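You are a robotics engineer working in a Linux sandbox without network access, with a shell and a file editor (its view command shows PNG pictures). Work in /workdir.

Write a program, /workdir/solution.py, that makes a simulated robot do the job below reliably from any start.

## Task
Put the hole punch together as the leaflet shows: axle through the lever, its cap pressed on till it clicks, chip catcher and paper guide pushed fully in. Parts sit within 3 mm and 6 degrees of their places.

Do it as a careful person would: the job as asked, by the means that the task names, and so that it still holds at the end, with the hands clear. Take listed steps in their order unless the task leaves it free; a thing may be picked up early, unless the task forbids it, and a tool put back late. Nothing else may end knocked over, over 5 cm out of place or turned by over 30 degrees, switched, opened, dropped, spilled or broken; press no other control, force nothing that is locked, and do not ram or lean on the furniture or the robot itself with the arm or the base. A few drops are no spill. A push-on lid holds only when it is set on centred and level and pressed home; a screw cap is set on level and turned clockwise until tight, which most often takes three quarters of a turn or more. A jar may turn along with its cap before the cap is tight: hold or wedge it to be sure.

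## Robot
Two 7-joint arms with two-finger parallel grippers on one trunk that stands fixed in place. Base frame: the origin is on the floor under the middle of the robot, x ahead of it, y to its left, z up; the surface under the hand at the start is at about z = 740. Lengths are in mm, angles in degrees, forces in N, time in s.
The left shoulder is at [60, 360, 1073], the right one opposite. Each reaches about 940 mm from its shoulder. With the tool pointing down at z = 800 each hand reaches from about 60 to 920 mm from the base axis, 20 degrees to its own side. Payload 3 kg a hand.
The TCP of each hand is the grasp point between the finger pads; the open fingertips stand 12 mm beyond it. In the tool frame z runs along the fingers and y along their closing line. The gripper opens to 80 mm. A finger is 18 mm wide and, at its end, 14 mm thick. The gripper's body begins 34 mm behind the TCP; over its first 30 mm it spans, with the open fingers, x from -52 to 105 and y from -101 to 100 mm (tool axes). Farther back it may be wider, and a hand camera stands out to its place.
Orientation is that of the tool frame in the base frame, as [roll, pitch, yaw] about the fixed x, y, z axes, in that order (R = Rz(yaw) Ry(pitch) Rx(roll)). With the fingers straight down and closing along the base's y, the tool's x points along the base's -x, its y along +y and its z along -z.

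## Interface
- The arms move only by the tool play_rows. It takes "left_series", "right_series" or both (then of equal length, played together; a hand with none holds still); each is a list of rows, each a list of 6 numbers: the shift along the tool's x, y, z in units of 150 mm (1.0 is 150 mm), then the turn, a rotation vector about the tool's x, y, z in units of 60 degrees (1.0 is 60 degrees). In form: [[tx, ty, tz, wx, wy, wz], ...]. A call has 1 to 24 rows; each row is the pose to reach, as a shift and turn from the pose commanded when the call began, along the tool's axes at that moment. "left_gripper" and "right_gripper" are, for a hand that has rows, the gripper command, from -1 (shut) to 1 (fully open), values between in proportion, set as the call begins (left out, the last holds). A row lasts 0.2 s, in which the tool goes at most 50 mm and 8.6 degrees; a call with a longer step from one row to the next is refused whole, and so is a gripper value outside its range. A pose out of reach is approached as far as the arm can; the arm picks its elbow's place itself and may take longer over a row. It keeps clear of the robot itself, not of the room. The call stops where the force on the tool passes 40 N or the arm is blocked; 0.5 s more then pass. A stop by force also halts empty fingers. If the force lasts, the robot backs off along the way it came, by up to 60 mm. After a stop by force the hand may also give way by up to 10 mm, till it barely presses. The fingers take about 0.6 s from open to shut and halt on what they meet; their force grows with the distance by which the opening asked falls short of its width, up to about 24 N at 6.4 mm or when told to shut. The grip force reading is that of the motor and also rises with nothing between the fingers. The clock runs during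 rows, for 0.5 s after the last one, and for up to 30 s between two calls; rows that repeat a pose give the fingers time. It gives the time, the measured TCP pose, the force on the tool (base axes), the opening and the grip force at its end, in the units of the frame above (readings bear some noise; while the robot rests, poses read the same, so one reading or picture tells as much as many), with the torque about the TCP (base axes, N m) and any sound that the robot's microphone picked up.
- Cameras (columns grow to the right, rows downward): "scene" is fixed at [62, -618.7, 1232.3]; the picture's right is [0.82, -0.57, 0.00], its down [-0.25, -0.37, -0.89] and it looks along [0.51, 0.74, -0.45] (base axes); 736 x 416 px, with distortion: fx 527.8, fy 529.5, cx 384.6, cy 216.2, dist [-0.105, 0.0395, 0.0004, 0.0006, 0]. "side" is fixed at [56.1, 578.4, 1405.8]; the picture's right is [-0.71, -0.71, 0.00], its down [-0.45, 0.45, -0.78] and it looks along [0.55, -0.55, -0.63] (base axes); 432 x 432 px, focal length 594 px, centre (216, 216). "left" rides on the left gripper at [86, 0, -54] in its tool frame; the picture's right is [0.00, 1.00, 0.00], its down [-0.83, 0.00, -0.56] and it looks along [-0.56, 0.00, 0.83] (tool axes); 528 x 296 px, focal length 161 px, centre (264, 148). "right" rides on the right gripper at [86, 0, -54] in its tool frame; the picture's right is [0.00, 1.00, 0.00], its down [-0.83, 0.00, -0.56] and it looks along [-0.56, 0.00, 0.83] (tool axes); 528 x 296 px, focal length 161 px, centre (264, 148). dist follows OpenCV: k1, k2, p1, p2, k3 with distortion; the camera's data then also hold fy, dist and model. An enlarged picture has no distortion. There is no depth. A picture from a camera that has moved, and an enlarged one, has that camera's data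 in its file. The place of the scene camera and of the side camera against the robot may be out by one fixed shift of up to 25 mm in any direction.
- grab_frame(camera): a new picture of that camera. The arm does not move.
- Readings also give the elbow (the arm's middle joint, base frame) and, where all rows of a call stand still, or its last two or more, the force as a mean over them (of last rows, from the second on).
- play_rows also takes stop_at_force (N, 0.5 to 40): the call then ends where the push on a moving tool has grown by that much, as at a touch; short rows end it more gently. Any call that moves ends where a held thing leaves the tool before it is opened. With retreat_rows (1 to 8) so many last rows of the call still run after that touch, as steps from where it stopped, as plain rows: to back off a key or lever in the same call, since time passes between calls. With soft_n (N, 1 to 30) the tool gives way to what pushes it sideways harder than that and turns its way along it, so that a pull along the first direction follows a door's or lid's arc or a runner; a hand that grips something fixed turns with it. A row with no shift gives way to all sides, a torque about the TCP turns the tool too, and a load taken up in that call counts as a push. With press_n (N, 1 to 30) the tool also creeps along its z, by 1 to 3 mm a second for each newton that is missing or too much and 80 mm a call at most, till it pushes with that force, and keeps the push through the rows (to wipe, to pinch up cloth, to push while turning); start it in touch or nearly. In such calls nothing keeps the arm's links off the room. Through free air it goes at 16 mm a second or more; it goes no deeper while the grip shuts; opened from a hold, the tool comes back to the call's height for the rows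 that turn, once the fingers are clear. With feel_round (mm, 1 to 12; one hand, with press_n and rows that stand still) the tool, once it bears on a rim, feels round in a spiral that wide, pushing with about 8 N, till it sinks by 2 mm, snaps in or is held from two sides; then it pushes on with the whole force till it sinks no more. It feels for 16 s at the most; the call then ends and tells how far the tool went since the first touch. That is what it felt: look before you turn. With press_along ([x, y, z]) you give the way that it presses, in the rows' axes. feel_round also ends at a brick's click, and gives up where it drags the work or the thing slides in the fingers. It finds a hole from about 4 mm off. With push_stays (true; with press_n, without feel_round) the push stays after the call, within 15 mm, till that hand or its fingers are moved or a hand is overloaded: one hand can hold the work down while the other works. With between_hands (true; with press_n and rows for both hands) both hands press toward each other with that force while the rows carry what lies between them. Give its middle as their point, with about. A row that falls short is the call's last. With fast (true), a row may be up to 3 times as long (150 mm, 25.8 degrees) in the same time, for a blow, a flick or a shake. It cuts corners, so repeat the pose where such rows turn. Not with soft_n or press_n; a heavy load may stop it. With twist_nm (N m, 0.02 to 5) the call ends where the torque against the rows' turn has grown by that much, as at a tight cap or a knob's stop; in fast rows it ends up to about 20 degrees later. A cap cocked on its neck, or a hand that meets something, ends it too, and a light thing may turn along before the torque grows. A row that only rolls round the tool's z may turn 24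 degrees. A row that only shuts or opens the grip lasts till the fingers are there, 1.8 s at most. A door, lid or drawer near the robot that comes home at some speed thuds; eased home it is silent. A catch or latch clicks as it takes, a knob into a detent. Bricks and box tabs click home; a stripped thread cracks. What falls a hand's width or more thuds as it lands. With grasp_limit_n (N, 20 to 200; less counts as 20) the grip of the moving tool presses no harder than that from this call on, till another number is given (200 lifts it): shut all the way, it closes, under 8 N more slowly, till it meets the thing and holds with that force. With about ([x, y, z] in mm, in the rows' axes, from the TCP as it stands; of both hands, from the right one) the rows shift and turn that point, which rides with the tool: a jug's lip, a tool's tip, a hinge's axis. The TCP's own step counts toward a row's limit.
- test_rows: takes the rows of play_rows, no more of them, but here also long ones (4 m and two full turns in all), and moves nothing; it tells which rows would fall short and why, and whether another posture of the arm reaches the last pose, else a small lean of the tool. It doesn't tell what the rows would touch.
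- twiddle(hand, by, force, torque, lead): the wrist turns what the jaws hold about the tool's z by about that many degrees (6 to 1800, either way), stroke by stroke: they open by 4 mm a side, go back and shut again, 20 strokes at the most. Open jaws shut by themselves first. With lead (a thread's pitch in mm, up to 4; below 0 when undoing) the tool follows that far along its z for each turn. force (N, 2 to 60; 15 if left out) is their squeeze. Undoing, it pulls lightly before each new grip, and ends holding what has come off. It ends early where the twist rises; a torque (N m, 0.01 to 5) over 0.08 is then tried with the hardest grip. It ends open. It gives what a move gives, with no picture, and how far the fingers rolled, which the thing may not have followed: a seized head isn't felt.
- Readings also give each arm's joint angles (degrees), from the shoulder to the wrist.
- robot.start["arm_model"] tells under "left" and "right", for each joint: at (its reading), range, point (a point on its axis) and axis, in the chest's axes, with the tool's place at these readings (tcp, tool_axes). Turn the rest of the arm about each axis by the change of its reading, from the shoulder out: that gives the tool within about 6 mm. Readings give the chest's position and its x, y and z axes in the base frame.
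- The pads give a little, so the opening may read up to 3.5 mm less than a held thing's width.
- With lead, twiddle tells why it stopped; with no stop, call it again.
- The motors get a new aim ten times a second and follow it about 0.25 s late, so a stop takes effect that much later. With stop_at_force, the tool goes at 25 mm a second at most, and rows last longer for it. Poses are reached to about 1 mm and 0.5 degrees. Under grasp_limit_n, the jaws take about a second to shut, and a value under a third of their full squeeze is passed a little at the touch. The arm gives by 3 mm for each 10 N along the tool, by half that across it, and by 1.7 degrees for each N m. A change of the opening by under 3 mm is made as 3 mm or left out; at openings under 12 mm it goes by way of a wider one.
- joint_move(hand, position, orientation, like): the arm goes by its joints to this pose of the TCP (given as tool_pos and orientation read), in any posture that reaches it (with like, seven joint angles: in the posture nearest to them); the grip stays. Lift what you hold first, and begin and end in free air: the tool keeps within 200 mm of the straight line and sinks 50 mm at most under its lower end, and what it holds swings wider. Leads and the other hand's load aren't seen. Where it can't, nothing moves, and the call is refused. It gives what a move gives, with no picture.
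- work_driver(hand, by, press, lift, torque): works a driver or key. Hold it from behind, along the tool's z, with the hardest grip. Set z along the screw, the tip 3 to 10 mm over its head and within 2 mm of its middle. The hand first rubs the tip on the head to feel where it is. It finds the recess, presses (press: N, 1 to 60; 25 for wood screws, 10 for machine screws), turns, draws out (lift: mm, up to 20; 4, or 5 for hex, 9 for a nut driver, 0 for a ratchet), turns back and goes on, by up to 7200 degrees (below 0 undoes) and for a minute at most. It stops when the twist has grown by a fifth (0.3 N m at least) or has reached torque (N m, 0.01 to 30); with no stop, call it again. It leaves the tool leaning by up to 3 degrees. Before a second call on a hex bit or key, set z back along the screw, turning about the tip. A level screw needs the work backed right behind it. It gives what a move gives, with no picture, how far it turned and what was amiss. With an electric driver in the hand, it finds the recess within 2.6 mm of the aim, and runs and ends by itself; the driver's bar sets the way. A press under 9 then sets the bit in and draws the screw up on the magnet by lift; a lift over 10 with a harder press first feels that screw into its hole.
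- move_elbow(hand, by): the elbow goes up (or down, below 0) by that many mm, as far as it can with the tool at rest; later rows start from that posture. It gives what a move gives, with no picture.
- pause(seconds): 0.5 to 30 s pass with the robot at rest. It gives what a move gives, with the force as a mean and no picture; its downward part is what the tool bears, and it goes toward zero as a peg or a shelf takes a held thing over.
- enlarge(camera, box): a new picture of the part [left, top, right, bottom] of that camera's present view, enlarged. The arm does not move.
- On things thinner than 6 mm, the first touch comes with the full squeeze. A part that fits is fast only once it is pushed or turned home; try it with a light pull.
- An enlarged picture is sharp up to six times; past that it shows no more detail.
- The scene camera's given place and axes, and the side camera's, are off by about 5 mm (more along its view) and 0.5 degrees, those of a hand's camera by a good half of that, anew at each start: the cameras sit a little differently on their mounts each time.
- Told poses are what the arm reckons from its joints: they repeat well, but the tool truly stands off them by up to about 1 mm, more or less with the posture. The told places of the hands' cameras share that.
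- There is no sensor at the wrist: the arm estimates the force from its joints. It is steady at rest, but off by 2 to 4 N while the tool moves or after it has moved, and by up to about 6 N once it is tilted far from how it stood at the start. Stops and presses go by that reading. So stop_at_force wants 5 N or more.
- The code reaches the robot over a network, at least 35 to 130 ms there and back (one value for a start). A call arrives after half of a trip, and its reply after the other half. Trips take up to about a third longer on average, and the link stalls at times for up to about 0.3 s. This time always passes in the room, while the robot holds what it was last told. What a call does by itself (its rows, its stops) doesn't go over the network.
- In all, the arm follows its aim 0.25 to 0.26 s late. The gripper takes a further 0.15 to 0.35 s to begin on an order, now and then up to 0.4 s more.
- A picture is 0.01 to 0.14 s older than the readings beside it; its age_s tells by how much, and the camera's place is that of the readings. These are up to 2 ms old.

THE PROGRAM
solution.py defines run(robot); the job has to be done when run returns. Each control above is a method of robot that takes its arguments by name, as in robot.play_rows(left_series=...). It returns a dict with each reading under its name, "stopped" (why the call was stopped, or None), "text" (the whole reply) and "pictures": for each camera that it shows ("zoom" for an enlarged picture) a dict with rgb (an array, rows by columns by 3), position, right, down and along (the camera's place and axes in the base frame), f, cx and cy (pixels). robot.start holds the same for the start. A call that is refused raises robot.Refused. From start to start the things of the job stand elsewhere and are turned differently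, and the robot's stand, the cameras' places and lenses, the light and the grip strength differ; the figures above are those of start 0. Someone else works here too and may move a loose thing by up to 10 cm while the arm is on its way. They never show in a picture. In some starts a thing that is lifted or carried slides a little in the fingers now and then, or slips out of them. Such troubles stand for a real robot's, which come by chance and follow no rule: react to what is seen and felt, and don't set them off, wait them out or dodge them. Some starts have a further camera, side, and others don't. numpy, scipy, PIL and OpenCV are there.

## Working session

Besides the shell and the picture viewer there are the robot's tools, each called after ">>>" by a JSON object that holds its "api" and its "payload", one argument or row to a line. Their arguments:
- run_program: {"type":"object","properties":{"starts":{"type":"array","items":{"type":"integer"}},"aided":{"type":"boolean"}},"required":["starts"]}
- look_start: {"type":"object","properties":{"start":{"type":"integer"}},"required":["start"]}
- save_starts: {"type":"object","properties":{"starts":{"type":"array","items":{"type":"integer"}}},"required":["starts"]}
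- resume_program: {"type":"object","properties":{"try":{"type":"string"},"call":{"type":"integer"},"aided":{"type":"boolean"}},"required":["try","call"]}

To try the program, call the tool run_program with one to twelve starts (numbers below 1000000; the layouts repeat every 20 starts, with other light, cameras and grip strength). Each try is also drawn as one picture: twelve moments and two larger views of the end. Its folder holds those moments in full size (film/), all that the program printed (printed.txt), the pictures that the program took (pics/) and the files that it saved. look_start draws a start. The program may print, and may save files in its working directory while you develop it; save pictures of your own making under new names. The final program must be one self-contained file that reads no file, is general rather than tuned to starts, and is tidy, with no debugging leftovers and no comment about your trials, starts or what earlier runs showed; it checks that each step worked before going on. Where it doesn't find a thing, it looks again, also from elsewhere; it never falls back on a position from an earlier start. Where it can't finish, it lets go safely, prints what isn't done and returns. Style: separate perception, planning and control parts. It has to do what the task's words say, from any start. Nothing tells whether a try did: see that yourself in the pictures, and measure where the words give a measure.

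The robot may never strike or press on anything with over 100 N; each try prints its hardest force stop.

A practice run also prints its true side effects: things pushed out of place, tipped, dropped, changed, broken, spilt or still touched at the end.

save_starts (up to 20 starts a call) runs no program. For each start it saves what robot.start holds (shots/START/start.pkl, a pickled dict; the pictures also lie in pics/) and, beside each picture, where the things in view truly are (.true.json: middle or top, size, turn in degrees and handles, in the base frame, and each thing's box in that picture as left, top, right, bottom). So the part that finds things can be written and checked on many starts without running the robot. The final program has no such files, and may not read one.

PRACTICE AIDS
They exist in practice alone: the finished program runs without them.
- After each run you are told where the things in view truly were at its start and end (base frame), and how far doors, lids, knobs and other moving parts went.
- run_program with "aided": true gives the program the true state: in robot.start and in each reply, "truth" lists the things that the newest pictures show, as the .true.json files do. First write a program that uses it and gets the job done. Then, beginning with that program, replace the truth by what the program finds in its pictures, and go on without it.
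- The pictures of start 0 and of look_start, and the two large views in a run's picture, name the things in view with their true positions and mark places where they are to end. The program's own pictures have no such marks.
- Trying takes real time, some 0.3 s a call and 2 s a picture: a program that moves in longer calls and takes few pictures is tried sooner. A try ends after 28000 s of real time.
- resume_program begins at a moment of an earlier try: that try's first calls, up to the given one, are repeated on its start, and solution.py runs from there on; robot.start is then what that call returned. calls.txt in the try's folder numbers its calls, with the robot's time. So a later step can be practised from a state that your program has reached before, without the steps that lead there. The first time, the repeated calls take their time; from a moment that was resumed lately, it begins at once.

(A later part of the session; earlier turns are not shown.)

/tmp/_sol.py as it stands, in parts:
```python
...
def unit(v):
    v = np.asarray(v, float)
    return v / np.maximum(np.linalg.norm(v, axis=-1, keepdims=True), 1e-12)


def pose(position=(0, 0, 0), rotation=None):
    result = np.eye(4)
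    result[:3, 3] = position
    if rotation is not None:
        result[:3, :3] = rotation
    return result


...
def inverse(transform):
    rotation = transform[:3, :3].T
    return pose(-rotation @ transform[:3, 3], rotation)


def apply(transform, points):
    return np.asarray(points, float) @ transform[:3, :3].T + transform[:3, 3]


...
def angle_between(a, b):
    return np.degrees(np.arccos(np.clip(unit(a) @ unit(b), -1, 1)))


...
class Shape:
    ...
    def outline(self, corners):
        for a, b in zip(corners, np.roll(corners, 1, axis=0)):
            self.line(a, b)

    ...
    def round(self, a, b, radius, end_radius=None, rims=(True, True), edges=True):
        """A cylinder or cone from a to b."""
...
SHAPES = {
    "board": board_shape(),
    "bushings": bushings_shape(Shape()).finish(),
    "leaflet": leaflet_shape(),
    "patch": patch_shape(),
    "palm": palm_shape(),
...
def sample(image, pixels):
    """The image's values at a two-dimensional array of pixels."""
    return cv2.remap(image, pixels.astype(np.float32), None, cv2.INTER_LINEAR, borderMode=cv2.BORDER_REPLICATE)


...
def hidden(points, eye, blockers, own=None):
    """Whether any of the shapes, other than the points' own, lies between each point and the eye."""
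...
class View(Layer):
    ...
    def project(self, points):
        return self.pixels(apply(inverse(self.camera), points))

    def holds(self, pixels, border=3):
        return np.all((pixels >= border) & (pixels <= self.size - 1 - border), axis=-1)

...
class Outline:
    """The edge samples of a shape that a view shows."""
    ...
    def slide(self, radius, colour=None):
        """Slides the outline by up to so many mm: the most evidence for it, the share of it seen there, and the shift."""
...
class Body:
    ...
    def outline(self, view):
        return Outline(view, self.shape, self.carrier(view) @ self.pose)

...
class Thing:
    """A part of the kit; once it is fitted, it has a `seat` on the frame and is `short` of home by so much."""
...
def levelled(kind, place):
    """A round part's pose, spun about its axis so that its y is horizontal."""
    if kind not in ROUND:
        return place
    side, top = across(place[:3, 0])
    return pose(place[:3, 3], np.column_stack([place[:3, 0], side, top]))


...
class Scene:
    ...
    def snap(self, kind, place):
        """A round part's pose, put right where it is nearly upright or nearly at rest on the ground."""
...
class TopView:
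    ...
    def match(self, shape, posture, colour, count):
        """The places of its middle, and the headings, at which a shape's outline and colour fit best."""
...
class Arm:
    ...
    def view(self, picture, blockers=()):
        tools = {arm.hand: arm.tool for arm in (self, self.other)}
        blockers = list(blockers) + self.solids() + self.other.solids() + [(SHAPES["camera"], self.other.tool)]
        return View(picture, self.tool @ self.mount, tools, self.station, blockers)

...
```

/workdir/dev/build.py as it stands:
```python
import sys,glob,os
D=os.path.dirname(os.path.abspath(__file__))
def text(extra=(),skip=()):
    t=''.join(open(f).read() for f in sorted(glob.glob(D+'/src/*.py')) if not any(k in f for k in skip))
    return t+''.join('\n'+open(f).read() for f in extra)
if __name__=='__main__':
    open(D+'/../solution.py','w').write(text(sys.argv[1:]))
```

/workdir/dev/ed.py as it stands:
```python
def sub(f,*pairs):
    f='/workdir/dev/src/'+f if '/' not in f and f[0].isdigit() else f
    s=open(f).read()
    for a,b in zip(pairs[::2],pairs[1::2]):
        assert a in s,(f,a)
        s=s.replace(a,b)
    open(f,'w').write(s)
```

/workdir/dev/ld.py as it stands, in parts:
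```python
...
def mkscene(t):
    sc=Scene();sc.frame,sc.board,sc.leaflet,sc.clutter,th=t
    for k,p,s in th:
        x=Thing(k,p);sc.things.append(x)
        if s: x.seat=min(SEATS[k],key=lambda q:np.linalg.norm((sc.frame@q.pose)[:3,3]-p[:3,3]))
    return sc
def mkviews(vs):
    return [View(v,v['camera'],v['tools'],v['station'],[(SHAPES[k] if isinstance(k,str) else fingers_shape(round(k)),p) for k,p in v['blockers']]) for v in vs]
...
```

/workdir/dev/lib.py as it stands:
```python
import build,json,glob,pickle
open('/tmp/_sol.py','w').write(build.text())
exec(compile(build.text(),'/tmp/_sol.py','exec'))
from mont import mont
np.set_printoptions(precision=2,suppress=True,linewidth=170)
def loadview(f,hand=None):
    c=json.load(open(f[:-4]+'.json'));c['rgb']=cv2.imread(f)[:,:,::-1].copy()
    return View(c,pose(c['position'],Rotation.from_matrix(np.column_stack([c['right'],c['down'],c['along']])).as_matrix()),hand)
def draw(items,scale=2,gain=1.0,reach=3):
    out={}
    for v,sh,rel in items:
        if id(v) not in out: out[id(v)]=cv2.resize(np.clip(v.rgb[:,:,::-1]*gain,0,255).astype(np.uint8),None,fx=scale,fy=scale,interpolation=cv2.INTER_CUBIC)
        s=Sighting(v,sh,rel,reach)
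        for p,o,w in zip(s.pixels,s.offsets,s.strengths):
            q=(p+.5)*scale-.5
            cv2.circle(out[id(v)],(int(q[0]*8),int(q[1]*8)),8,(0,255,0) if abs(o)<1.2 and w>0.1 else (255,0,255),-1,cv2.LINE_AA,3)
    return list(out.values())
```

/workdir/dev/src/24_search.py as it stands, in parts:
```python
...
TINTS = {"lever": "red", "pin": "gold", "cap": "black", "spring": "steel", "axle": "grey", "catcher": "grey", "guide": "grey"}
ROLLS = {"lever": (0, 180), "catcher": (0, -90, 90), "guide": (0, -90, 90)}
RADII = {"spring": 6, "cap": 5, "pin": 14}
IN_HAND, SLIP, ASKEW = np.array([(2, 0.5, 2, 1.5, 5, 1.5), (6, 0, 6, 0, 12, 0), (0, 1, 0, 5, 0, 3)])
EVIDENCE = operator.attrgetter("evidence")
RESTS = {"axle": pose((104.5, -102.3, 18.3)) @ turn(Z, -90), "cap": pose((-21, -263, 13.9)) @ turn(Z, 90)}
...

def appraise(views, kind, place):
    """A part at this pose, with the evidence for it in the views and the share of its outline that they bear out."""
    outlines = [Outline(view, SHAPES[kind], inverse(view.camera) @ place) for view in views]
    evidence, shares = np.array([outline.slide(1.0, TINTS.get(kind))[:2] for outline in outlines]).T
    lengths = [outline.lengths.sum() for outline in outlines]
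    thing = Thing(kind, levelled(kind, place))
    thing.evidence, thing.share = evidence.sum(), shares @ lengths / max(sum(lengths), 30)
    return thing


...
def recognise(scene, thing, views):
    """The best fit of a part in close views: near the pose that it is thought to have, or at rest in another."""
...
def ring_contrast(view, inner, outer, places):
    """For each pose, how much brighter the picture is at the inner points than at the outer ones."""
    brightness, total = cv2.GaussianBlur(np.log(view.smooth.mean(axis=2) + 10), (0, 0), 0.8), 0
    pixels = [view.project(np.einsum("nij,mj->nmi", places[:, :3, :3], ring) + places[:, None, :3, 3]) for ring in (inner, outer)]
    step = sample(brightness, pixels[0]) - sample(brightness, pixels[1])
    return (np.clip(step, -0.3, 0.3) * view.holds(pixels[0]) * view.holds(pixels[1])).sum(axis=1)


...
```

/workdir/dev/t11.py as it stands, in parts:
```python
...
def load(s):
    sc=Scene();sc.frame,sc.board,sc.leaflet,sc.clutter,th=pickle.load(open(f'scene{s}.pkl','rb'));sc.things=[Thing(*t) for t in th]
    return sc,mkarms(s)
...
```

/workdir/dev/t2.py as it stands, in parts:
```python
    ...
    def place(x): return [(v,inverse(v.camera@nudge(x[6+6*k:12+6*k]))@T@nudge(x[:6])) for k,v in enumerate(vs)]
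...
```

```bash
cd /workdir/dev; cat t57.py t64.py; cat dbg.py; ls ../runs | wc -l; ls ../runs/*/v*_inspect.pkl | wc -l; df -h /workdir | tail -1
```

```text
# replay weak close looks at small parts
from ld import *
import time,re,sys
for run in sorted(glob.glob('../runs/02[3-6]*')+glob.glob('../runs/03[2-9]*')):
    for l in open(run+'/trace.txt'):
        m=re.match(r'\[(\d+)\|\d+\] inspect (spring|pin|cap) (\w+) (\[.*?\]).*share ([\d.]+)',l)
        if not m or float(m[5])>=0.3 or float(m[5])<0.08: continue
        d=pickle.load(open(run+'/v%03d_inspect.pkl'%int(m[1]),'rb'));vs=mkviews(d['views']);sc=mkscene(d['scene']);t=time.time()
        th=Thing(d['part'],d['before']);r=recognise(sc,th,vs);a=at_any_slant(sorted(vs,key=lambda v:v.camera[2,2]),th.kind,th.middle)
        print(run[-12:].replace('_start',':'),m[1],m[2],m[3],m[5],'now %.2f'%r.share,r.middle.round(),r.pose[:3,0].round(2),'slant %.2f'%a.share,'e %.0f %.0f'%(r.evidence,a.evidence),'%.0fs'%(time.time()-t),flush=True)
from ld import *
import sys,types,re
kind=sys.argv[1]
for f in sorted(glob.glob('/workdir/runs/03[256]_start*/v*_examine.pkl')):
    d=pickle.load(open(f,'rb'))
    if d['part']!=kind: continue
    sc=mkscene(d['scene']);c=Assembly.__new__(Assembly);c.scene=sc
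    if not sc.fitted(kind): continue
    th=sc.fitted(kind)[0];seat=th.seat
    was=seat.offsets(inverse(d['frame'])@d['after'])[0]
    if was>5: continue
    vs=mkviews(d['views'])
    for v in vs: v.blockers=[(s,p) for s,p in v.blockers if not any(s is q for q,r in sc.solids())]+sc.solids()
    c.nearer_arm=lambda p:types.SimpleNamespace(side=1 if kind=='guide' else -1);c.two_views=lambda *a:vs
    try: c.examine(th,0.22,1);print(f.split('/')[3][-3:],'%.1f>%.1f(%.2f)'%(was,th.short,th.share),end='; ',flush=True)
    except Setback as e: print(f[-30:],e)

# ---- development tracing
import time, pickle, traceback, os
np.set_printoptions(precision=2, suppress=True, linewidth=200)
_T0 = time.time(); _N = [0]; _LOG = []
_F = open('trace.txt', 'w')
def _say(*a): print('[%d|%.0f]' % (_N[0], time.time() - _T0), *a, flush=True, file=_F)
def _desc(T):
    l, y = lean_and_yaw(T); z = T[:3, 2]
    return '%s lean%.0f@%.0f yaw%.0f' % (np.round(T[:3, 3]).astype(int), np.linalg.norm(l), np.degrees(np.arctan2(z[1], z[0])), y)
def _wrap(cls, name, after=None, before=None):
    f = getattr(cls, name) if cls else globals()[name]
    def g(*a, **k):
        b = before(*a, **k) if before else None
        r = f(*a, **k)
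        if after: after(r, b, *a, **k)
        return r
    if cls: setattr(cls, name, g)
    else: globals()[name] = g
def _draw(views, bodies, name):
    ims = []
    for v in views:
        im = np.clip(v.rgb[:, :, ::-1] * min(2.0, 120 / v.rgb.mean()), 0, 255).astype(np.uint8).copy()
        for b in bodies:
            s = Sighting(v, b.shape, b.carrier(v) @ b.pose, 0.3)
            for p, o, w in zip(s.pixels, s.offsets, s.strengths):
                cv2.circle(im, (int(p[0] * 8), int(p[1] * 8)), 7, (0, 255, 0) if abs(o) < 1.3 and w > 0.1 else (255, 0, 255), -1, cv2.LINE_AA, 3)
        ims.append(cv2.resize(im, (528, 296))[::-1, ::-1])
    cols = min(3, len(ims)); ims += [0 * ims[0]] * (-len(ims) % cols)
    cv2.imwrite('d%03d_%s.jpg' % (_N[0], name), np.vstack([np.hstack(ims[i:i + cols]) for i in range(0, len(ims), cols)]), [1, 90])
_KIND = {id(s): k for k, s in SHAPES.items()}
def _pack(v):
    return dict(rgb=np.clip(v.rgb, 0, 255).astype(np.uint8), f=v.focal, cx=v.centre[0] + .5, cy=v.centre[1] + .5, camera=v.camera, tools=v.tools, station=id(v.station),
                blockers=[(_KIND.get(id(s)) or 2 * np.abs(s.corners[:, 1]).min(), p) for s, p in v.blockers])
_KEEP = []
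def _keep(kind, views, **k):
    _KEEP.extend(v.station for v in views)
    pickle.dump(dict(views=[_pack(v) for v in views], **k), open('v%03d_%s.pkl' % (_N[0], kind), 'wb'))
def _scene(sc): return (sc.frame, sc.board, sc.leaflet, sc.clutter, [(t.kind, t.pose, t.seat is not None) for t in sc.things])
def _gap(arm):
    a, r = arm.kinematics.balls(arm.angles); b, q = arm.other.kinematics.balls(arm.other.angles)
    return round((np.linalg.norm(a[0][:, None] - b[0], axis=2) - r[:, None] - q).min())
def _post(arm): return 'q%s d%s gap %s' % (np.round(arm.angles).astype(int), np.round(arm.angles - arm.kinematics.postures(arm.tool[None])[0][0]).astype(int)[[2, 4, 6]], _gap(arm))
def _call(r, b, arm, control, **k):
    _N[0] += 1
    snd = [l for l in arm.reply['text'].split('\n') if 'heard' in l.lower() or 'short' in l.lower() or 'reach' in l.lower()]
    r = r and r[:18]
    if r or snd or 'stop_at_force' in k and k['stop_at_force'] not in (8, 10):
        _say('  call', arm.hand, {a: v for a, v in k.items() if 'series' not in a}, 'stopped:', r, snd, arm.tool[:3, 3], 'F', arm.force, 'Fo', arm.other.force, 'w', arm.opening)
    odd = [l for l in arm.reply['text'].split('\n') if l and not l.startswith(('stops so far', 'left_', 'right_', 't:', 'chest', 'hardest', 'left joints', 'right joints')) and l not in snd]
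    if odd and not r: _say('   text', str(odd)[:200])
    if any('reach' in l for l in snd): _say('   angles', arm.angles, arm.other.angles, 'gap', _gap(arm))
_wrap(Arm, 'call', _call)
def _count(*a, **k): _N[0] += 1
_wrap(Arm, 'enlargement', _count); _wrap(Arm, 'wide_view', _count)
_wrap(Arm, 'calibrate', lambda r, b, a: _say('mount', a.hand, as_six(inverse(MOUNT) @ a.mount)))
_wrap(Arm, 'reach', lambda r, b, a, t, *x, **k: max(gap(a.tool, t)) > 0.6 and _say('  reach left', as_six(inverse(t) @ a.tool), 'F', a.force))
_wrap(Arm, 'jaws', lambda r, b, a, o: o == 0 and _say('  shut', a.hand, a.opening, a.reply[a.hand + '_finger_force']))
_wrap(Cell, 'survey', lambda r, b, c: _say('survey', as_six(c.scene.frame), ' '.join('%s%s %.2f' % (t.kind, np.round(t.middle).astype(int), t.share) for t in c.scene.things if t.seat is None)))
_LAST = {}
_wrap(None, 'refine', lambda r, b, v, bodies, *a, **k: _LAST.update(views=r, bodies=bodies, raw=v))
def _inspect(r, b, c, t):
    _say('inspect', t.kind, r, t.middle, 'axis', t.pose[:3, 0], 'share %.2f' % t.share)
    _draw(_LAST['raw'], [Body(t.shape, t.pose, None)], 'inspect_' + t.kind); _keep('inspect', _LAST['raw'], part=t.kind, before=b, after=t.pose, scene=_scene(c.scene))
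_wrap(Cell, 'inspect', _inspect, lambda c, t: t.pose)
def _plan(p, b, sc, arms, t, seats):
    pickle.dump((_scene(sc), t.kind, t.pose), open('p%03d_plan.pkl' % _N[0], 'wb'))
    _say('plan', t.kind, p and '%s %.1f %s -> %s g%s %s' % (p.arm.hand, p.cost, _desc(p.origin @ p.grasp), 'PINCH w%.1f' % p.width if p.goal is None else _desc(p.goal @ p.grasp), p.grasp[:3, 3], 'short %.0f' % p.short if p.seat else 'STAGING'))
_wrap(None, 'plan_transfer', _plan)
def _share(r, b, body, views):
    k = _KIND[id(body.shape)]
    if views is not _LAST['views'] or body.hand: return
    _say('  share', k, '%.2f %.0f' % (r[0] / r[1], r[0]), as_six(body.pose) if not body.hand else 'in hand %s' % np.r_[body.pose[:3, 3], body.pose[:3, 0]])
    if k != 'frame': _draw(views, _LAST['bodies'], k + ('%d' % round(10 * body.spreads[0]) if body.hand else ''))
_wrap(Body, 'support', _share)
def _posed(c, arm, views):
    vs = c.sightings if c.sightings[0] is c.last_sight else [c.last_sight] + [copy.copy(v) for v in views[1:]]
    if vs is not c.sightings:
        for v in vs[1:]: v.camera = c.watcher
    _draw(vs, [c.frame, arm.load], _KIND[id(arm.load.shape)])
    return '%.2f' % arm.load.share(vs)
def _premeasure(c, arm, views, again=False):
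    _keep('measure', views, last=_pack(c.last_sight), frame=c.frame.pose, watcher=c.watcher, again=again, load=arm.load.pose, part=_KIND[id(arm.load.shape)], hand=arm.hand, trusted=id(arm.station), scene=_scene(c.scene))
    return c.frame.pose, arm.load.pose
_wrap(Assembly, 'measure', lambda r, b, c, arm, views, **k: _say('measure dframe', as_six(inverse(b[0]) @ c.frame.pose), 'dload', as_six(arm.load.pose @ inverse(b[1])), 'part', (inverse(c.frame.pose) @ arm.tool @ arm.load.pose)[:3, [3, 0]].T.ravel(), _posed(c, arm, views)), _premeasure)
_wrap(Cell, 'two_views', lambda r, b, c, *a: _LAST.update(two=r))
_examine0 = Assembly.examine
def _examine(c, t, *a):
    seat, sc, p = t.seat, _scene(c.scene), t.pose
    try: _examine0(c, t, *a)
    finally:
        _say('examine', t.kind, 'short %.1f share %.2f' % (t.short, t.share), as_six(inverse(c.frame.pose @ seat.pose) @ t.pose))
        _keep('examine', _LAST['two'], part=t.kind, before=p, after=t.pose, frame=c.frame.pose, scene=sc, seat=seat.pose)
Assembly.examine = _examine
def _searched(r, b, c, spot, kind):
    _say('search_at', spot, [(t.middle, round(t.share, 2), round(t.evidence)) for t in c.scene.loose(kind)])
_wrap(Cell, 'search_at', _searched)
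SETBACKS = 9
_wrap(Cell, 'face', lambda r, b, c, arm, *a, **k: _say('  face', arm.hand, _desc(arm.tool), _post(arm)))
_wrap(Assembly, 'touch', lambda r, b, c, arm, *a, **k: _say('  touch', arm.hand, _desc(arm.tool), arm.force, _post(arm)))
_wrap(Body, 'has_slid', lambda r, b, *a: _say('  slid', r))
Cell.follow = staticmethod((lambda f: lambda arm, poses, **k: (f(arm, poses, **k), max(gap(arm.tool, poses[-1])) > 2.5 and _say('  MISS', arm.hand, as_six(inverse(poses[-1]) @ arm.tool), arm.force, _post(arm)))[0])(Cell.follow))
_wrap(Assembly, 'line_up', lambda r, b, c: r or _say('  NOT IN'))
_wrap(Arm, 'raise_elbow', lambda r, b, arm: b is not arm.angles and _say('  elbow', arm.hand, b.round(), _post(arm)), lambda arm: arm.angles)
_wrap(Arm, 'straighten', None, lambda arm: _say('  straighten', arm.hand, _post(arm)))
_wrap(None, 'plan_route', lambda r, b, arm, te, t, *a: r is None and _say('  NOROUTE', arm.hand, _desc(arm.tool), '->', _desc(t), _post(arm)))
_wrap(None, 'add_parts', None, lambda sc, kind, tops, *a: (len(a) < 2 or kind == 'lever') and _keep('search' if len(a) < 2 else 'survey', [t.view for t in tops], part=kind, scene=_scene(sc), level=tops[0].level, low=tops[0].points[0, 0]))
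_wrap(Setback, '__init__', lambda r, b, e, *a: _say('SETBACK', *a))
_wrap(Assembly, 'make_room', lambda r, b, c, t: _say('make_room', as_six(c.scene.frame)))
def _checkpoint(r, b, c, t):
    pickle.dump(dict(scene=_scene(c.scene), mounts=[a.mount for a in c.arms], start=_LAST['start']), open('c%03d_%s.pkl' % (_N[0], t.kind), 'wb'))
_wrap(Assembly, 'secure', _checkpoint)
def _restore(r, b, c, robot):
    _LAST['start'] = {k: robot.start[k] for k in ('arm_model', 'chest position', 'chest axes')}
    if '_CHECK' in globals():
        sc = c.scene; sc.frame, sc.board, sc.leaflet, sc.clutter, th = _CHECK['scene']; sc.first_frame = sc.frame
        for k, p, s in th:
            x = Thing(k, p); sc.things.append(x)
            if s: x.seat = min(SEATS[k], key=lambda q: np.linalg.norm((sc.frame @ q.pose)[:3, 3] - p[:3, 3]))
        for a, m in zip(c.arms, _CHECK['mounts']): a.mount = m
        _N[0] = _CHECK['call']
        if _CHECK.get('quick'):
            w = c.work
            def work():
                c.work = w
                for _ in range(3 * len(c.missing())):
                    if c.missing(): c.fit(c.missing()[0])
                c.clear_hands()
            c.work = work
_wrap(Assembly, '__init__', _restore)
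_run = run
def run(robot):
    _say('cwd', os.getcwd(), robot.start['left_tool_pos'])
    if '_setup' in globals(): _setup(robot)
    if '_CHECK' in globals(): robot.start.update(_CHECK['start'])
    try: _run(robot)
    except Exception: _say(traceback.format_exc()[-900:])
_wrap(None, 'with_tip_moved', lambda r, b, g, o: np.any(o) and _say('  PECK', o))
def _fed(r, b, c):
    _say('  fed', r, (inverse(c.frame.pose) @ c.carried[1].arm.tool @ c.carried[1].arm.load.pose)[:3, 3])
_wrap(Assembly, 'feed_in', _fed)
111
799
/dev/vda        252G   13G   69G  16% /
```

```bash
cd /workdir/dev; cp -r src src_bak13; export OMP_NUM_THREADS=1 OPENBLAS_NUM_THREADS=1; python3 build.py >/dev/null; cat > t70.py <<'E'
from ld import *
import re
def winding(view, place, pitch, hand):
    x, angle = np.meshgrid(np.arange(1, 19.1, 0.4), np.radians(np.arange(0, 360, 10)))
    normals = np.dstack([0 * x, np.cos(angle), np.sin(angle)])
    points, eye = apply(place, 6.5 * normals + x[..., None] * X), view.camera[:3, 3]
    pixels = view.project(points)
    seen = (np.sum(normals @ place[:3, :3].T * unit(eye - points), axis=2) > 0.3) & view.holds(pixels)
    seen &= ~hidden(points.reshape(-1, 3), eye, view.blockers, SHAPES["spring"]).reshape(x.shape)
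    shade = np.log(sample(view.smooth.mean(axis=2), pixels) + 10)
    ripple = (shade - cv2.blur(shade, (9, 1))) * seen
    return abs(np.sum(ripple * np.exp(1j * (2 * np.pi * x / pitch + hand * angle)))) / np.sqrt((np.sum(ripple ** 2)+1e-3) * max(seen.sum(),200) / 2)
if __name__=='__main__':
  rows=[]
  for run in sorted(glob.glob('../runs/03[2-9]*')):
    for l in open(run+'/trace.txt'):
        m=re.match(r'\[(\d+)\|\d+\] inspect (spring) (\w+) (\[.*?\]).*share ([\d.]+)',l)
        if not m or float(m[5])<0.3: continue
        d=pickle.load(open(run+'/v%03d_inspect.pkl'%int(m[1]),'rb'));vs=mkviews(d['views'])
        rows.append([[max(winding(v,d['after'],p,h) for v in vs) for p in np.arange(2.4,4.2,0.1)] for h in (-1,0,1)])
  print(len(rows));print(np.arange(2.4,4.2,0.1).round(1));print(np.mean(rows,axis=0).round(2))
E
python3 t70.py
```

```text
Traceback (most recent call last):
  File "/workdir/dev/t70.py", line 16, in <module>
    for l in open(run+'/trace.txt'):
             ~~~~^^^^^^^^^^^^^^^^^^
FileNotFoundError: [Errno 2] No such file or directory: '../runs/033_start176/trace.txt'
```

```bash
cd /workdir/dev; export OMP_NUM_THREADS=1 OPENBLAS_NUM_THREADS=1; sed -i "s#glob.glob('../runs/03\[2-9\]\*')#[f[:-10] for f in glob.glob('../runs/03[2-9]*/trace.txt')]#" t70.py; python3 t70.py
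```

```text
68
[2.4 2.5 2.6 2.7 2.8 2.9 3.  3.1 3.2 3.3 3.4 3.5 3.6 3.7 3.8 3.9 4.  4.1]
[[0.16 0.23 0.26 0.25 0.25 0.27 0.33 0.39 0.43 0.44 0.42 0.38 0.33 0.27 0.23 0.2  0.2  0.2 ]
 [0.15 0.2  0.23 0.23 0.23 0.25 0.3  0.34 0.36 0.37 0.35 0.32 0.28 0.24 0.21 0.19 0.19 0.2 ]
 [0.12 0.16 0.19 0.2  0.2  0.21 0.23 0.25 0.27 0.27 0.26 0.24 0.22 0.2  0.19 0.18 0.17 0.17]]
```

```bash
cd /workdir/dev; export OMP_NUM_THREADS=1 OPENBLAS_NUM_THREADS=1; cat > t71.py <<'E'
from ld import *
import re
def feats(view, place):
    x, angle = np.meshgrid(np.arange(1, 19.1, 0.4), np.radians(np.arange(0, 360, 10)))
    normals = np.dstack([0 * x, np.cos(angle), np.sin(angle)])
    points, eye = apply(place, 6.5 * normals + x[..., None] * X), view.camera[:3, 3]
    pixels = view.project(points)
    seen = (np.sum(normals @ place[:3, :3].T * unit(eye - points), axis=2) > 0.3) & view.holds(pixels)
    seen &= ~hidden(points.reshape(-1, 3), eye, view.blockers, SHAPES["spring"]).reshape(x.shape)
    shade = np.log(sample(view.smooth.mean(axis=2), pixels) + 10)
    ripple = (shade - cv2.blur(shade, (9, 1))) * seen
    n=max(seen.sum(),200)
    w=ripple * np.exp(1j * (2 * np.pi * x / 3.27 - angle))
    coh=abs(w.sum());norm=np.sqrt((np.sum(ripple ** 2)+1e-3) * n / 2)
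    rows=np.abs(cv2.blur(w.real,(1,3)).sum(1)+1j*cv2.blur(w.imag,(1,3)).sum(1)).sum()
    busy=np.sum(np.minimum(cv2.blur(np.abs(ripple),(9,1))/0.06,1)*seen)/n
    return coh/norm, 2*coh/n, rows/norm, 2*rows/n, busy
rows=[];ims=[]
for f in sorted(glob.glob('../runs/02[3-9]*/trace.txt')+glob.glob('../runs/03*/trace.txt')):
    run=f[:-10]
    for l in open(f):
        m=re.match(r'\[(\d+)\|\d+\] inspect (spring) (\w+) (\[.*?\]).*share ([\d.]+)',l)
        if not m: continue
        try: d=pickle.load(open(run+'/v%03d_inspect.pkl'%int(m[1]),'rb'))
        except Exception: continue
        vs=mkviews(d['views'])
        F=np.max([feats(v,d['after']) for v in vs],axis=0)
        rows.append((float(m[5]),run[8:],int(m[1]),F,abs(d['after'][2,0])))
pickle.dump(rows,open('/tmp/sp.pkl','wb'))
rows.sort(key=lambda r:r[0])
for r in rows:
    if r[0]<0.33 or r[3][2]<0.35: print('%.2f'%r[0],r[1],r[2],r[3].round(2),'up' if r[4]>.9 else '')
print(len(rows),np.percentile([r[3] for r in rows if r[0]>0.33],[0,5,50],axis=0).round(2))
E
python3 t71.py
```

```text
0.00 032_start166 297 [0.1  0.01 0.28 0.02 0.39] 
0.01 025_start138 567 [0.07 0.   0.21 0.   0.14] up
0.01 026_start151 93 [0.3  0.   0.33 0.   0.09] up
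0.01 026_start158 94 [0.2  0.   0.25 0.   0.1 ] up
0.01 032_start166 154 [0.05 0.   0.17 0.   0.05] up
0.02 032_start166 357 [0.23 0.01 0.27 0.01 0.13] up
0.04 037_start210 686 [0.15 0.   0.23 0.01 0.13] 
0.05 025_start138 347 [0.16 0.01 0.29 0.01 0.4 ] 
0.05 025_start138 492 [0.22 0.05 0.38 0.08 0.51] 
0.05 025_start138 598 [0.07 0.   0.23 0.01 0.42] 
0.05 026_start158 119 [0.18 0.01 0.3  0.01 0.41] up
0.05 032_start166 214 [0.15 0.   0.25 0.   0.12] up
0.06 037_start210 285 [0.07 0.   0.22 0.   0.05] up
0.07 025_start138 309 [0.32 0.03 0.5  0.05 0.54] 
0.07 025_start138 549 [0.24 0.02 0.42 0.03 0.47] 
0.07 032_start166 406 [0.13 0.   0.21 0.   0.07] up
0.07 037_start210 267 [0.13 0.01 0.24 0.01 0.26] up
0.07 037_start210 641 [0.13 0.   0.21 0.01 0.26] up
0.08 032_start166 394 [0.15 0.05 0.27 0.08 0.57] up
0.08 035_start198 92 [0.2  0.02 0.3  0.05 0.69] 
0.08 037_start210 698 [0.17 0.   0.27 0.01 0.14] 
0.09 037_start210 148 [0.19 0.01 0.23 0.01 0.48] up
0.09 037_start210 297 [0.09 0.   0.17 0.   0.1 ] up
0.09 037_start210 664 [0.13 0.01 0.24 0.02 0.47] 
0.10 025_start138 113 [0.16 0.01 0.23 0.02 0.54] up
0.10 025_start138 224 [0.12 0.01 0.24 0.02 0.51] up
0.10 037_start210 370 [0.02 0.   0.23 0.01 0.32] 
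0.10 037_start210 675 [0.14 0.01 0.25 0.01 0.26] 
0.11 025_start138 580 [0.07 0.02 0.22 0.06 0.83] up
0.11 037_start210 314 [0.12 0.   0.18 0.01 0.4 ] 
0.12 032_start166 382 [0.17 0.01 0.18 0.01 0.08] up
0.14 025_start138 137 [0.19 0.04 0.24 0.05 0.76] 
0.14 035_start198 134 [0.09 0.02 0.25 0.05 0.74] 
0.16 025_start138 504 [0.12 0.03 0.23 0.05 0.79] 
0.18 037_start210 560 [0.43 0.14 0.63 0.2  0.94] 
0.19 037_start210 185 [0.61 0.27 0.7  0.35 0.98] 
0.20 025_start138 264 [0.17 0.06 0.27 0.1  0.86] up
0.22 032_start166 276 [0.17 0.05 0.25 0.07 0.73] up
0.22 037_start210 169 [0.09 0.03 0.21 0.07 0.88] up
0.24 032_start166 256 [0.62 0.26 0.72 0.3  0.96] 
0.25 037_start207 45 [0.52 0.15 0.61 0.21 0.98] 
0.26 026_start153 95 [0.56 0.14 0.62 0.2  0.97] 
0.26 026_start153 139 [0.62 0.14 0.65 0.22 0.94] 
0.26 032_start166 173 [0.68 0.23 0.7  0.24 0.99] 
0.26 032_start166 440 [0.63 0.23 0.68 0.25 0.99] 
0.26 037_start210 431 [0.04 0.01 0.2  0.06 0.85] up
0.26 037_start210 514 [0.16 0.06 0.23 0.08 0.89] up
0.27 035_start192 45 [0.67 0.25 0.67 0.25 0.96] 
0.27 035_start193 95 [0.39 0.09 0.54 0.18 0.96] 
0.27 037_start210 393 [0.09 0.03 0.2  0.07 0.9 ] up
0.27 037_start210 470 [0.05 0.02 0.18 0.06 0.84] up
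0.28 037_start207 98 [0.42 0.12 0.62 0.2  0.96] 
0.29 026_start146 93 [0.67 0.24 0.72 0.26 0.98] 
0.29 026_start147 96 [0.59 0.21 0.65 0.23 0.98] 
0.30 024_start126 88 [0.64 0.29 0.68 0.3  0.97] 
0.30 026_start147 44 [0.61 0.18 0.67 0.25 0.99] 
0.30 035_start183 44 [0.64 0.27 0.81 0.35 0.99] 
0.31 026_start146 153 [0.72 0.25 0.72 0.25 0.98] 
0.31 026_start152 45 [0.47 0.11 0.65 0.21 0.89] 
0.31 035_start186 90 [0.72 0.24 0.73 0.24 1.  ] 
0.31 035_start193 133 [0.68 0.23 0.72 0.24 0.98] 
0.32 025_start128 44 [0.3  0.04 0.37 0.08 0.98] up
0.32 032_start166 464 [0.55 0.18 0.7  0.23 0.98] 
0.32 037_start208 95 [0.7  0.33 0.71 0.34 0.97] 
0.35 035_start199 45 [0.13 0.04 0.35 0.1  0.99] up
0.36 032_start179 45 [0.28 0.07 0.33 0.08 0.99] up
0.41 032_start162 45 [0.13 0.03 0.31 0.08 0.98] up
0.41 032_start164 75 [0.18 0.06 0.3  0.09 0.99] up
0.42 025_start138 45 [0.2  0.05 0.3  0.07 0.96] up
0.43 026_start158 45 [0.33 0.08 0.35 0.08 0.96] up
0.44 023_start120 45 [0.33 0.08 0.35 0.08 0.99] up
0.44 032_start161 44 [0.34 0.08 0.34 0.08 0.96] up
0.46 035_start198 45 [0.25 0.06 0.32 0.08 0.96] up
171 [[0.13 0.03 0.3  0.06 0.9 ]
 [0.21 0.05 0.34 0.08 0.94]
 [0.45 0.12 0.54 0.15 0.98]]
```

```bash
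cd /workdir/dev; export OMP_NUM_THREADS=1 OPENBLAS_NUM_THREADS=1; python3 - <<'E'
from ed import sub
sub('24_search.py','''def appraise(views, kind, place):
    """A part at this pose, with the evidence for it in the views and the share of its outline that they bear out."""
    outlines = [Outline(view, SHAPES[kind], inverse(view.camera) @ place) for view in views]
    evidence, shares = np.array([outline.slide(1.0, TINTS.get(kind))[:2] for outline in outlines]).T
    lengths = [outline.lengths.sum() for outline in outlines]
    thing = Thing(kind, levelled(kind, place))
    thing.evidence, thing.share = evidence.sum(), shares @ lengths / max(sum(lengths), 30)
    return thing
''','''def winding(view, place):
    """The contrast with which a view shows the turns of a spring at this pose."""
    x, angle = np.meshgrid(np.arange(1, 19.1, 0.4), np.radians(np.arange(0, 360, 10)))
    normals = np.dstack([0 * x, np.cos(angle), np.sin(angle)]) @ place[:3, :3].T
    points, eye = apply(place, x[..., None] * X) + 6.5 * normals, view.camera[:3, 3]
    pixels = view.project(points)
    seen = view.holds(pixels) & (np.sum(normals * unit(eye - points), axis=2) > 0.3)
    seen &= ~hidden(points.reshape(-1, 3), eye, view.blockers, SHAPES["spring"]).reshape(x.shape)
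    shade = np.log(sample(view.smooth, pixels).mean(axis=2) + 10)
    waves = ((shade - cv2.blur(shade, (9, 1))) * seen * np.exp(2j * np.pi * x / SPRING_PITCH - 1j * angle)).sum(axis=1)
    return np.abs(waves + np.roll(waves, 1) + np.roll(waves, -1)).sum() / 1.5 / max(seen.sum(), 200)


def appraise(views, kind, place):
    """A part at this pose, with the evidence for it in the views and the share of its outline that they bear out."""
    outlines = [Outline(view, SHAPES[kind], inverse(view.camera) @ place) for view in views]
    evidence, shares = np.array([outline.slide(1.0, TINTS.get(kind))[:2] for outline in outlines]).T
    lengths = np.array([outline.lengths.sum() for outline in outlines])
    coiled = np.clip([winding(view, place) - 0.08 if kind == "spring" else 0 for view in views], 0, 0.2)
    thing = Thing(kind, levelled(kind, place))
    thing.evidence, thing.share = evidence.sum() + 0.5 * coiled @ lengths, (shares + coiled) @ lengths / max(lengths.sum(), 30)
    return thing
''','RADII = {"spring": 6, "cap": 5, "pin": 14}\n','RADII = {"spring": 6, "cap": 5, "pin": 14}\nSPRING_PITCH = 3.27\n',
'brightness, total = cv2.GaussianBlur(np.log(view.smooth.mean(axis=2) + 10), (0, 0), 0.8), 0','brightness = cv2.GaussianBlur(np.log(view.smooth.mean(axis=2) + 10), (0, 0), 0.8)')
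E
python3 build.py >/dev/null; cat lib.py; cat > t72.py <<'E'
from ld import *
import re,sys,time
k=int(sys.argv[1]);rows=sorted(pickle.load(open('/tmp/sp.pkl','rb')),key=lambda r:r[0])
rows=[r for r in rows if r[0]>0.1 and (r[0]<0.36 or r[1]>'032')]
for s,run,n,F,up in rows[k::2]:
    d=pickle.load(open('../runs/'+run+'/v%03d_inspect.pkl'%n,'rb'));vs=mkviews(d['views']);sc=mkscene(d['scene'])
    th=Thing('spring',d['before']);r=recognise(sc,th,vs);p=sc.snap('spring',r.pose);m=SHAPES['spring'].middle
    dist=np.linalg.norm(apply(p,m)-apply(d['after'],m));ang=angle_between(p[:3,0],d['after'][:3,0]);ang=min(ang,180-ang)
    print('%.2f>%.2f'%(s,r.share),run[-3:],n,'up' if up>.9 else '--','up' if abs(p[2,0])>.9 else '--','moved %.1f %.0f'%(dist,ang),'<<<' if dist>1.5 or ang>8 else '',flush=True)
E
(timeout 550 python3 t72.py 0 > /tmp/a0.txt &  timeout 550 python3 t72.py 1 > /tmp/a1.txt; wait); sort /tmp/a0.txt /tmp/a1.txt | awk '{split($1,a,">"); if (a[1]<0.3 || a[2]<0.35 || $NF=="<<<") print}'; cat /tmp/a0.txt /tmp/a1.txt | wc -l
```

```text
import build,json,glob,pickle
open('/tmp/_sol.py','w').write(build.text())
exec(compile(build.text(),'/tmp/_sol.py','exec'))
from mont import mont
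np.set_printoptions(precision=2,suppress=True,linewidth=170)
def loadview(f,hand=None):
    c=json.load(open(f[:-4]+'.json'));c['rgb']=cv2.imread(f)[:,:,::-1].copy()
    return View(c,pose(c['position'],Rotation.from_matrix(np.column_stack([c['right'],c['down'],c['along']])).as_matrix()),hand)
def draw(items,scale=2,gain=1.0,reach=3):
    out={}
    for v,sh,rel in items:
        if id(v) not in out: out[id(v)]=cv2.resize(np.clip(v.rgb[:,:,::-1]*gain,0,255).astype(np.uint8),None,fx=scale,fy=scale,interpolation=cv2.INTER_CUBIC)
        s=Sighting(v,sh,rel,reach)
        for p,o,w in zip(s.pixels,s.offsets,s.strengths):
            q=(p+.5)*scale-.5
            cv2.circle(out[id(v)],(int(q[0]*8),int(q[1]*8)),8,(0,255,0) if abs(o)<1.2 and w>0.1 else (255,0,255),-1,cv2.LINE_AA,3)
    return list(out.values())
0.11>0.11 138 580 up up moved 0.0 0 
0.11>0.11 210 314 -- -- moved 0.0 0 
0.12>0.12 166 382 up up moved 0.0 0 
0.14>0.14 138 137 -- -- moved 0.0 0 
0.14>0.14 198 134 -- -- moved 0.0 0 
0.16>0.16 138 504 -- -- moved 0.0 0 
0.18>0.31 210 560 -- -- moved 2.3 15 <<<
0.19>0.38 210 185 -- -- moved 0.0 0 
0.20>0.20 138 264 up up moved 0.0 0 
0.22>0.22 166 276 up up moved 0.0 0 
0.22>0.22 210 169 up up moved 0.0 0 
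0.24>0.40 166 256 -- -- moved 0.0 0 
0.25>0.38 207 45 -- -- moved 0.0 0 
0.26>0.26 210 431 up up moved 0.0 0 
0.26>0.26 210 514 up up moved 0.0 0 
0.26>0.35 153 139 -- -- moved 0.0 0 
0.26>0.36 153 95 -- -- moved 0.0 0 
0.26>0.41 166 173 -- -- moved 0.0 0 
0.26>0.42 166 440 -- -- moved 0.0 0 
0.27>0.27 210 393 up up moved 0.0 0 
0.27>0.27 210 470 up up moved 0.0 0 
0.27>0.35 193 95 -- -- moved 0.0 0 
0.27>0.38 192 45 -- -- moved 1.0 1 
0.28>0.40 207 98 -- -- moved 0.0 0 
0.29>0.42 147 96 -- -- moved 1.9 1 <<<
0.29>0.47 146 93 -- -- moved 0.0 0 
0.32>0.32 128 44 up up moved 0.0 0 
105
```

```bash
cd /workdir/dev; W=190 ./tf 037_start204 | sed -n '14,80p'
```

```text
[109|458] MISS right [13.49 -12.25 -16.01 -0. 2.3 0.99] [-2.4 -2. -0.5] q[44 5 -15 136 23 15 -31] d[-25 6 -4] gap 53
[112|470] measure dframe [-0.78 -0.41 0.18 -0.04 0.05 0.02] dload [0.07 0.01 0.05 -0.02 -0.03 -0.] part [15.99 40.63 64.23 -0. -0. 1.] 0.27
[120|483] measure dframe [-0.07 0.04 0.02 -0.01 0.02 0.02] dload [-0. 0. 0. -0. -0. -0.] part [14.62 39.93 52.21 -0. 0. 1.] 0.28
[128|500] measure dframe [-0.01 0.15 -0.08 -0. 0.02 -0.02] dload [-0. 0. 0. -0. -0. -0.] part [14.67 39.74 45.4 0. -0. 1.] 0.29
[138|533] examine spring short 0.0 share 0.39 [0. 0. 0. 0. 0. 0.]
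[145|557] inspect pin True [623.41 -315.77 749.57] axis [0.06 -1. -0.07] share 0.54
[145|559] plan pin right 2.3 [625 -338 756] lean27@93 yaw93 -> [688 29 819] lean68@-36 yaw144 g[45.1 0. 8.] short 0
[153|575] shut right 14.9 33.5
[155|578] call right {} stopped: stopped in row 5 ( [] [623.9 -333.9 786.4] F [-2.3 1.4 -2.8] Fo [0.5 -1.1 -1.4] w 0.0
[155|578] SETBACK the pin did not come up
[174|639] survey [681.2 -15.05 748. 0. 0. -0.08] lever[712 187 770] 0.59 catcher[503 -267 753] 0.41 guide[505 188 759] 0.53 axle[756 -192 766] 0.39 pin[715 -98 754] 0.44 pin[622 -319 751] 0.
[181|678] examine spring short 0.0 share 0.30 [0. 0. 0. 0. 0. 0.]
[188|701] examine spring short 0.0 share 0.40 [0. 0. 0. 0. 0. 0.]
[195|724] inspect pin True [714.2 -98.12 753.84] axis [-0.95 0.29 0.14] share 0.50
[195|732] plan pin right 2.7 [708 -96 764] lean25@90 yaw-90 -> PINCH w37.4 g[31.79 -0.65 9.19] STAGING
[204|759] shut right 16.7 33.9
[209|780] call right {'stop_at_force': 6} stopped: None [] [455.8 70.1 756.4] F [-0.2 0.6 3.3] Fo [-0.2 -0.2 0.6] w 16.7
[217|803] inspect pin True [623.08 -319.65 749.44] axis [0.11 -0.99 -0.07] share 0.50
[217|806] plan pin right 2.3 [625 -341 756] lean26@96 yaw96 -> [688 29 819] lean67@-36 yaw144 g[45.1 0. 8.] short 0
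[225|821] shut right 14.6 34.0
[229|835] DROP ('pin', 1, 35) [10.32 11.76 102.75]
[232|840] shut right 0.0 26.9
[232|840] SETBACK practice drop
[234|847] straighten right q[34 -29 -37 135 -22 84 -16] d[-38 -15 15] gap 542
[254|908] survey [681.45 -15.21 748. 0. 0. -0.] lever[711 187 770] 0.56 catcher[503 -267 753] 0.40 guide[505 187 759] 0.54 axle[757 -193 766] 0.40 pin[448 87 746] 0.51 cap[630 -269 762] 0.41
[260|946] examine spring short 0.0 share 0.27 [0. 0. 0. 0. 0. 0.]
[263|957] MISS left [2.16 0.51 -1.47 0.04 0.2 0.19] [-0.8 0.1 0.] q[8 40 31 90 -38 56 94] d[34 -25 13] gap 301
[268|968] examine spring short 0.0 share 0.38 [0. 0. 0. 0. 0. 0.]
[273|980] inspect pin True [448.25 86.8 745.8] axis [0.04 -0.99 0.14] share 0.47
[273|982] plan pin left 1.9 [449 65 756] lean48@92 yaw-88 -> [688 -58 821] lean34@18 yaw18 g[47.1 0. 7.] short 0
[281|995] shut left 14.6 33.9
[284|1000] call left {} stopped: stopped in row 5 ( [] [480.3 47.3 798.2] F [-0.8 1.3 1.1] Fo [-1.9 0.2 -0.7] w 0.0
[284|1000] SETBACK a move was stopped: stopped in row 5 (left hand): the held thing left the tool; the commanded pose is now the measured one
[303|1061] survey [681.52 -15.29 748. 0. 0. 0.02] lever[711 187 770] 0.55 catcher[503 -267 753] 0.41 guide[505 187 759] 0.53 axle[757 -193 766] 0.43 pin[452 67 746] 0.44 cap[630 -269 762] 0.
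[309|1100] examine spring short 0.0 share 0.28 [0. 0. 0. 0. 0. 0.]
[316|1121] examine spring short 0.0 share 0.39 [0. 0. 0. 0. 0. 0.]
[322|1139] inspect pin True [452.12 66.73 745.79] axis [-0.19 -0.97 0.14] share 0.52
[322|1141] plan pin left 2.2 [448 45 756] lean48@79 yaw-101 -> [688 -58 821] lean34@18 yaw18 g[47.1 0. 7.] short 0
[330|1157] shut left 14.9 34.1
[333|1163] call left {} stopped: stopped in row 9 ( [] [517.8 13.4 812.4] F [-0.7 1.6 -0.3] Fo [-0.6 -0.5 0.2] w 0.0
[333|1163] SETBACK a move was stopped: stopped in row 9 (left hand): the held thing left the tool; the commanded pose is now the measured one
[334|1167] straighten left q[38 -31 -40 136 -24 85 -14] d[-42 -17 17] gap 528
[354|1238] survey [681.42 -15.16 748. 0. 0. -0.] lever[712 187 770] 0.56 catcher[503 -267 753] 0.41 guide[505 187 759] 0.54 axle[756 -192 766] 0.41 pin[479 90 746] 0.55 cap[630 -269 762] 0.4
[360|1274] examine spring short 0.0 share 0.31 [0. 0. 0. 0. 0. 0.]
[367|1294] examine spring short 0.0 share 0.40 [0. 0. 0. 0. 0. 0.]
[372|1310] inspect pin True [477.48 89.01 745.8] axis [-0.68 0.72 0.14] share 0.56
[372|1312] plan pin right 2.3 [461 106 756] lean48@-46 yaw134 -> [687 27 823] lean34@-18 yaw-18 g[49.1 0. 7.] short 0
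[382|1334] shut right 14.6 33.9
[391|1363] measure dframe [1.91 0.1 1.14 -0.01 -0. -0.12] dload [0.18 -0. -0.13 -0.04 0.79 0.03] part [11.81 40.29 79.81 0.01 -0. 1.] 0.50
[399|1377] measure dframe [-0.07 -0.09 0.14 -0.01 -0. -0.07] dload [-0. 0. 0. -0. -0.01 0.] part [15.04 39.77 69.01 0.01 0. 1.] 0.46
[407|1390] measure dframe [0.21 0.04 0.16 0.01 -0.01 -0.02] dload [-0. -0. 0. 0. 0. -0.] part [15.64 39.58 49.3 0. 0. 1.] 0.43
[415|1403] measure dframe [0.15 -0.19 0.17 -0.02 -0.01 -0.03] dload [0. -0. -0. -0. 0. 0.] part [14.89 39.64 26.74 -0. -0.01 1.] 0.17
[423|1425] examine pin short 0.0 share 0.48 [0. 0. 0. 0. 0. 0.]
[442|1473] survey [681.57 -15.07 748. 0. 0. -0.06] lever[711 187 770] 0.53 catcher[503 -267 753] 0.39 guide[505 188 759] 0.52 axle[757 -193 766] 0.40 cap[630 -269 762] 0.45
[443|1494] straighten left q[30 -28 -34 136 -21 83 -18] d[-35 -13 13] gap 444
[449|1510] SETBACK the pin is not on its seat
[449|1510] examine pin short 0.0 share 0.17 [3.11 0. 0.28 -0. -0.24 -0.41]
[452|1520] MISS left [-1.01 0.23 -2.82 0.24 0. 0.19] [0.1 -1.6 -1.6] q[20 53 16 56 -4 87 31] d[13 -10 4] gap 341
[456|1529] search_at [655.57 -4.63 769.] [(array([699.56, -18.05, 774.93]), np.float64(0.44), 61)]
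[457|1538] MISS left [2.12 -2.94 0.88 -0.02 -0.1 -0.29] [0.5 -0.4 -0.9] q[-10 -24 2 137 -8 79 -31] d[0 0 0] gap 435
[464|1558] inspect pin True [699.37 -18.72 774.88] axis [0.54 -0.83 0.14] share 0.42
[464|1566] plan pin None
[464|1566] SETBACK the pin cannot be gripped
[465|1576] straighten right q[41 -32 -42 136 -26 86 -13] d[-44 -18 18] gap 614
[484|1629] survey [681.41 -15.03 748. 0. 0. -0.08] lever[712 187 770] 0.54 catcher[503 -266 753] 0.41 guide[505 188 759] 0.53 axle[756 -192 766] 0.42 cap[630 -270 762] 0.50
[490|1664] examine spring short 0.0 share 0.28 [0. 0. 0. 0. 0. 0.]
[497|1685] examine spring short 0.0 share 0.41 [0. 0. 0. 0. 0. 0.]
```

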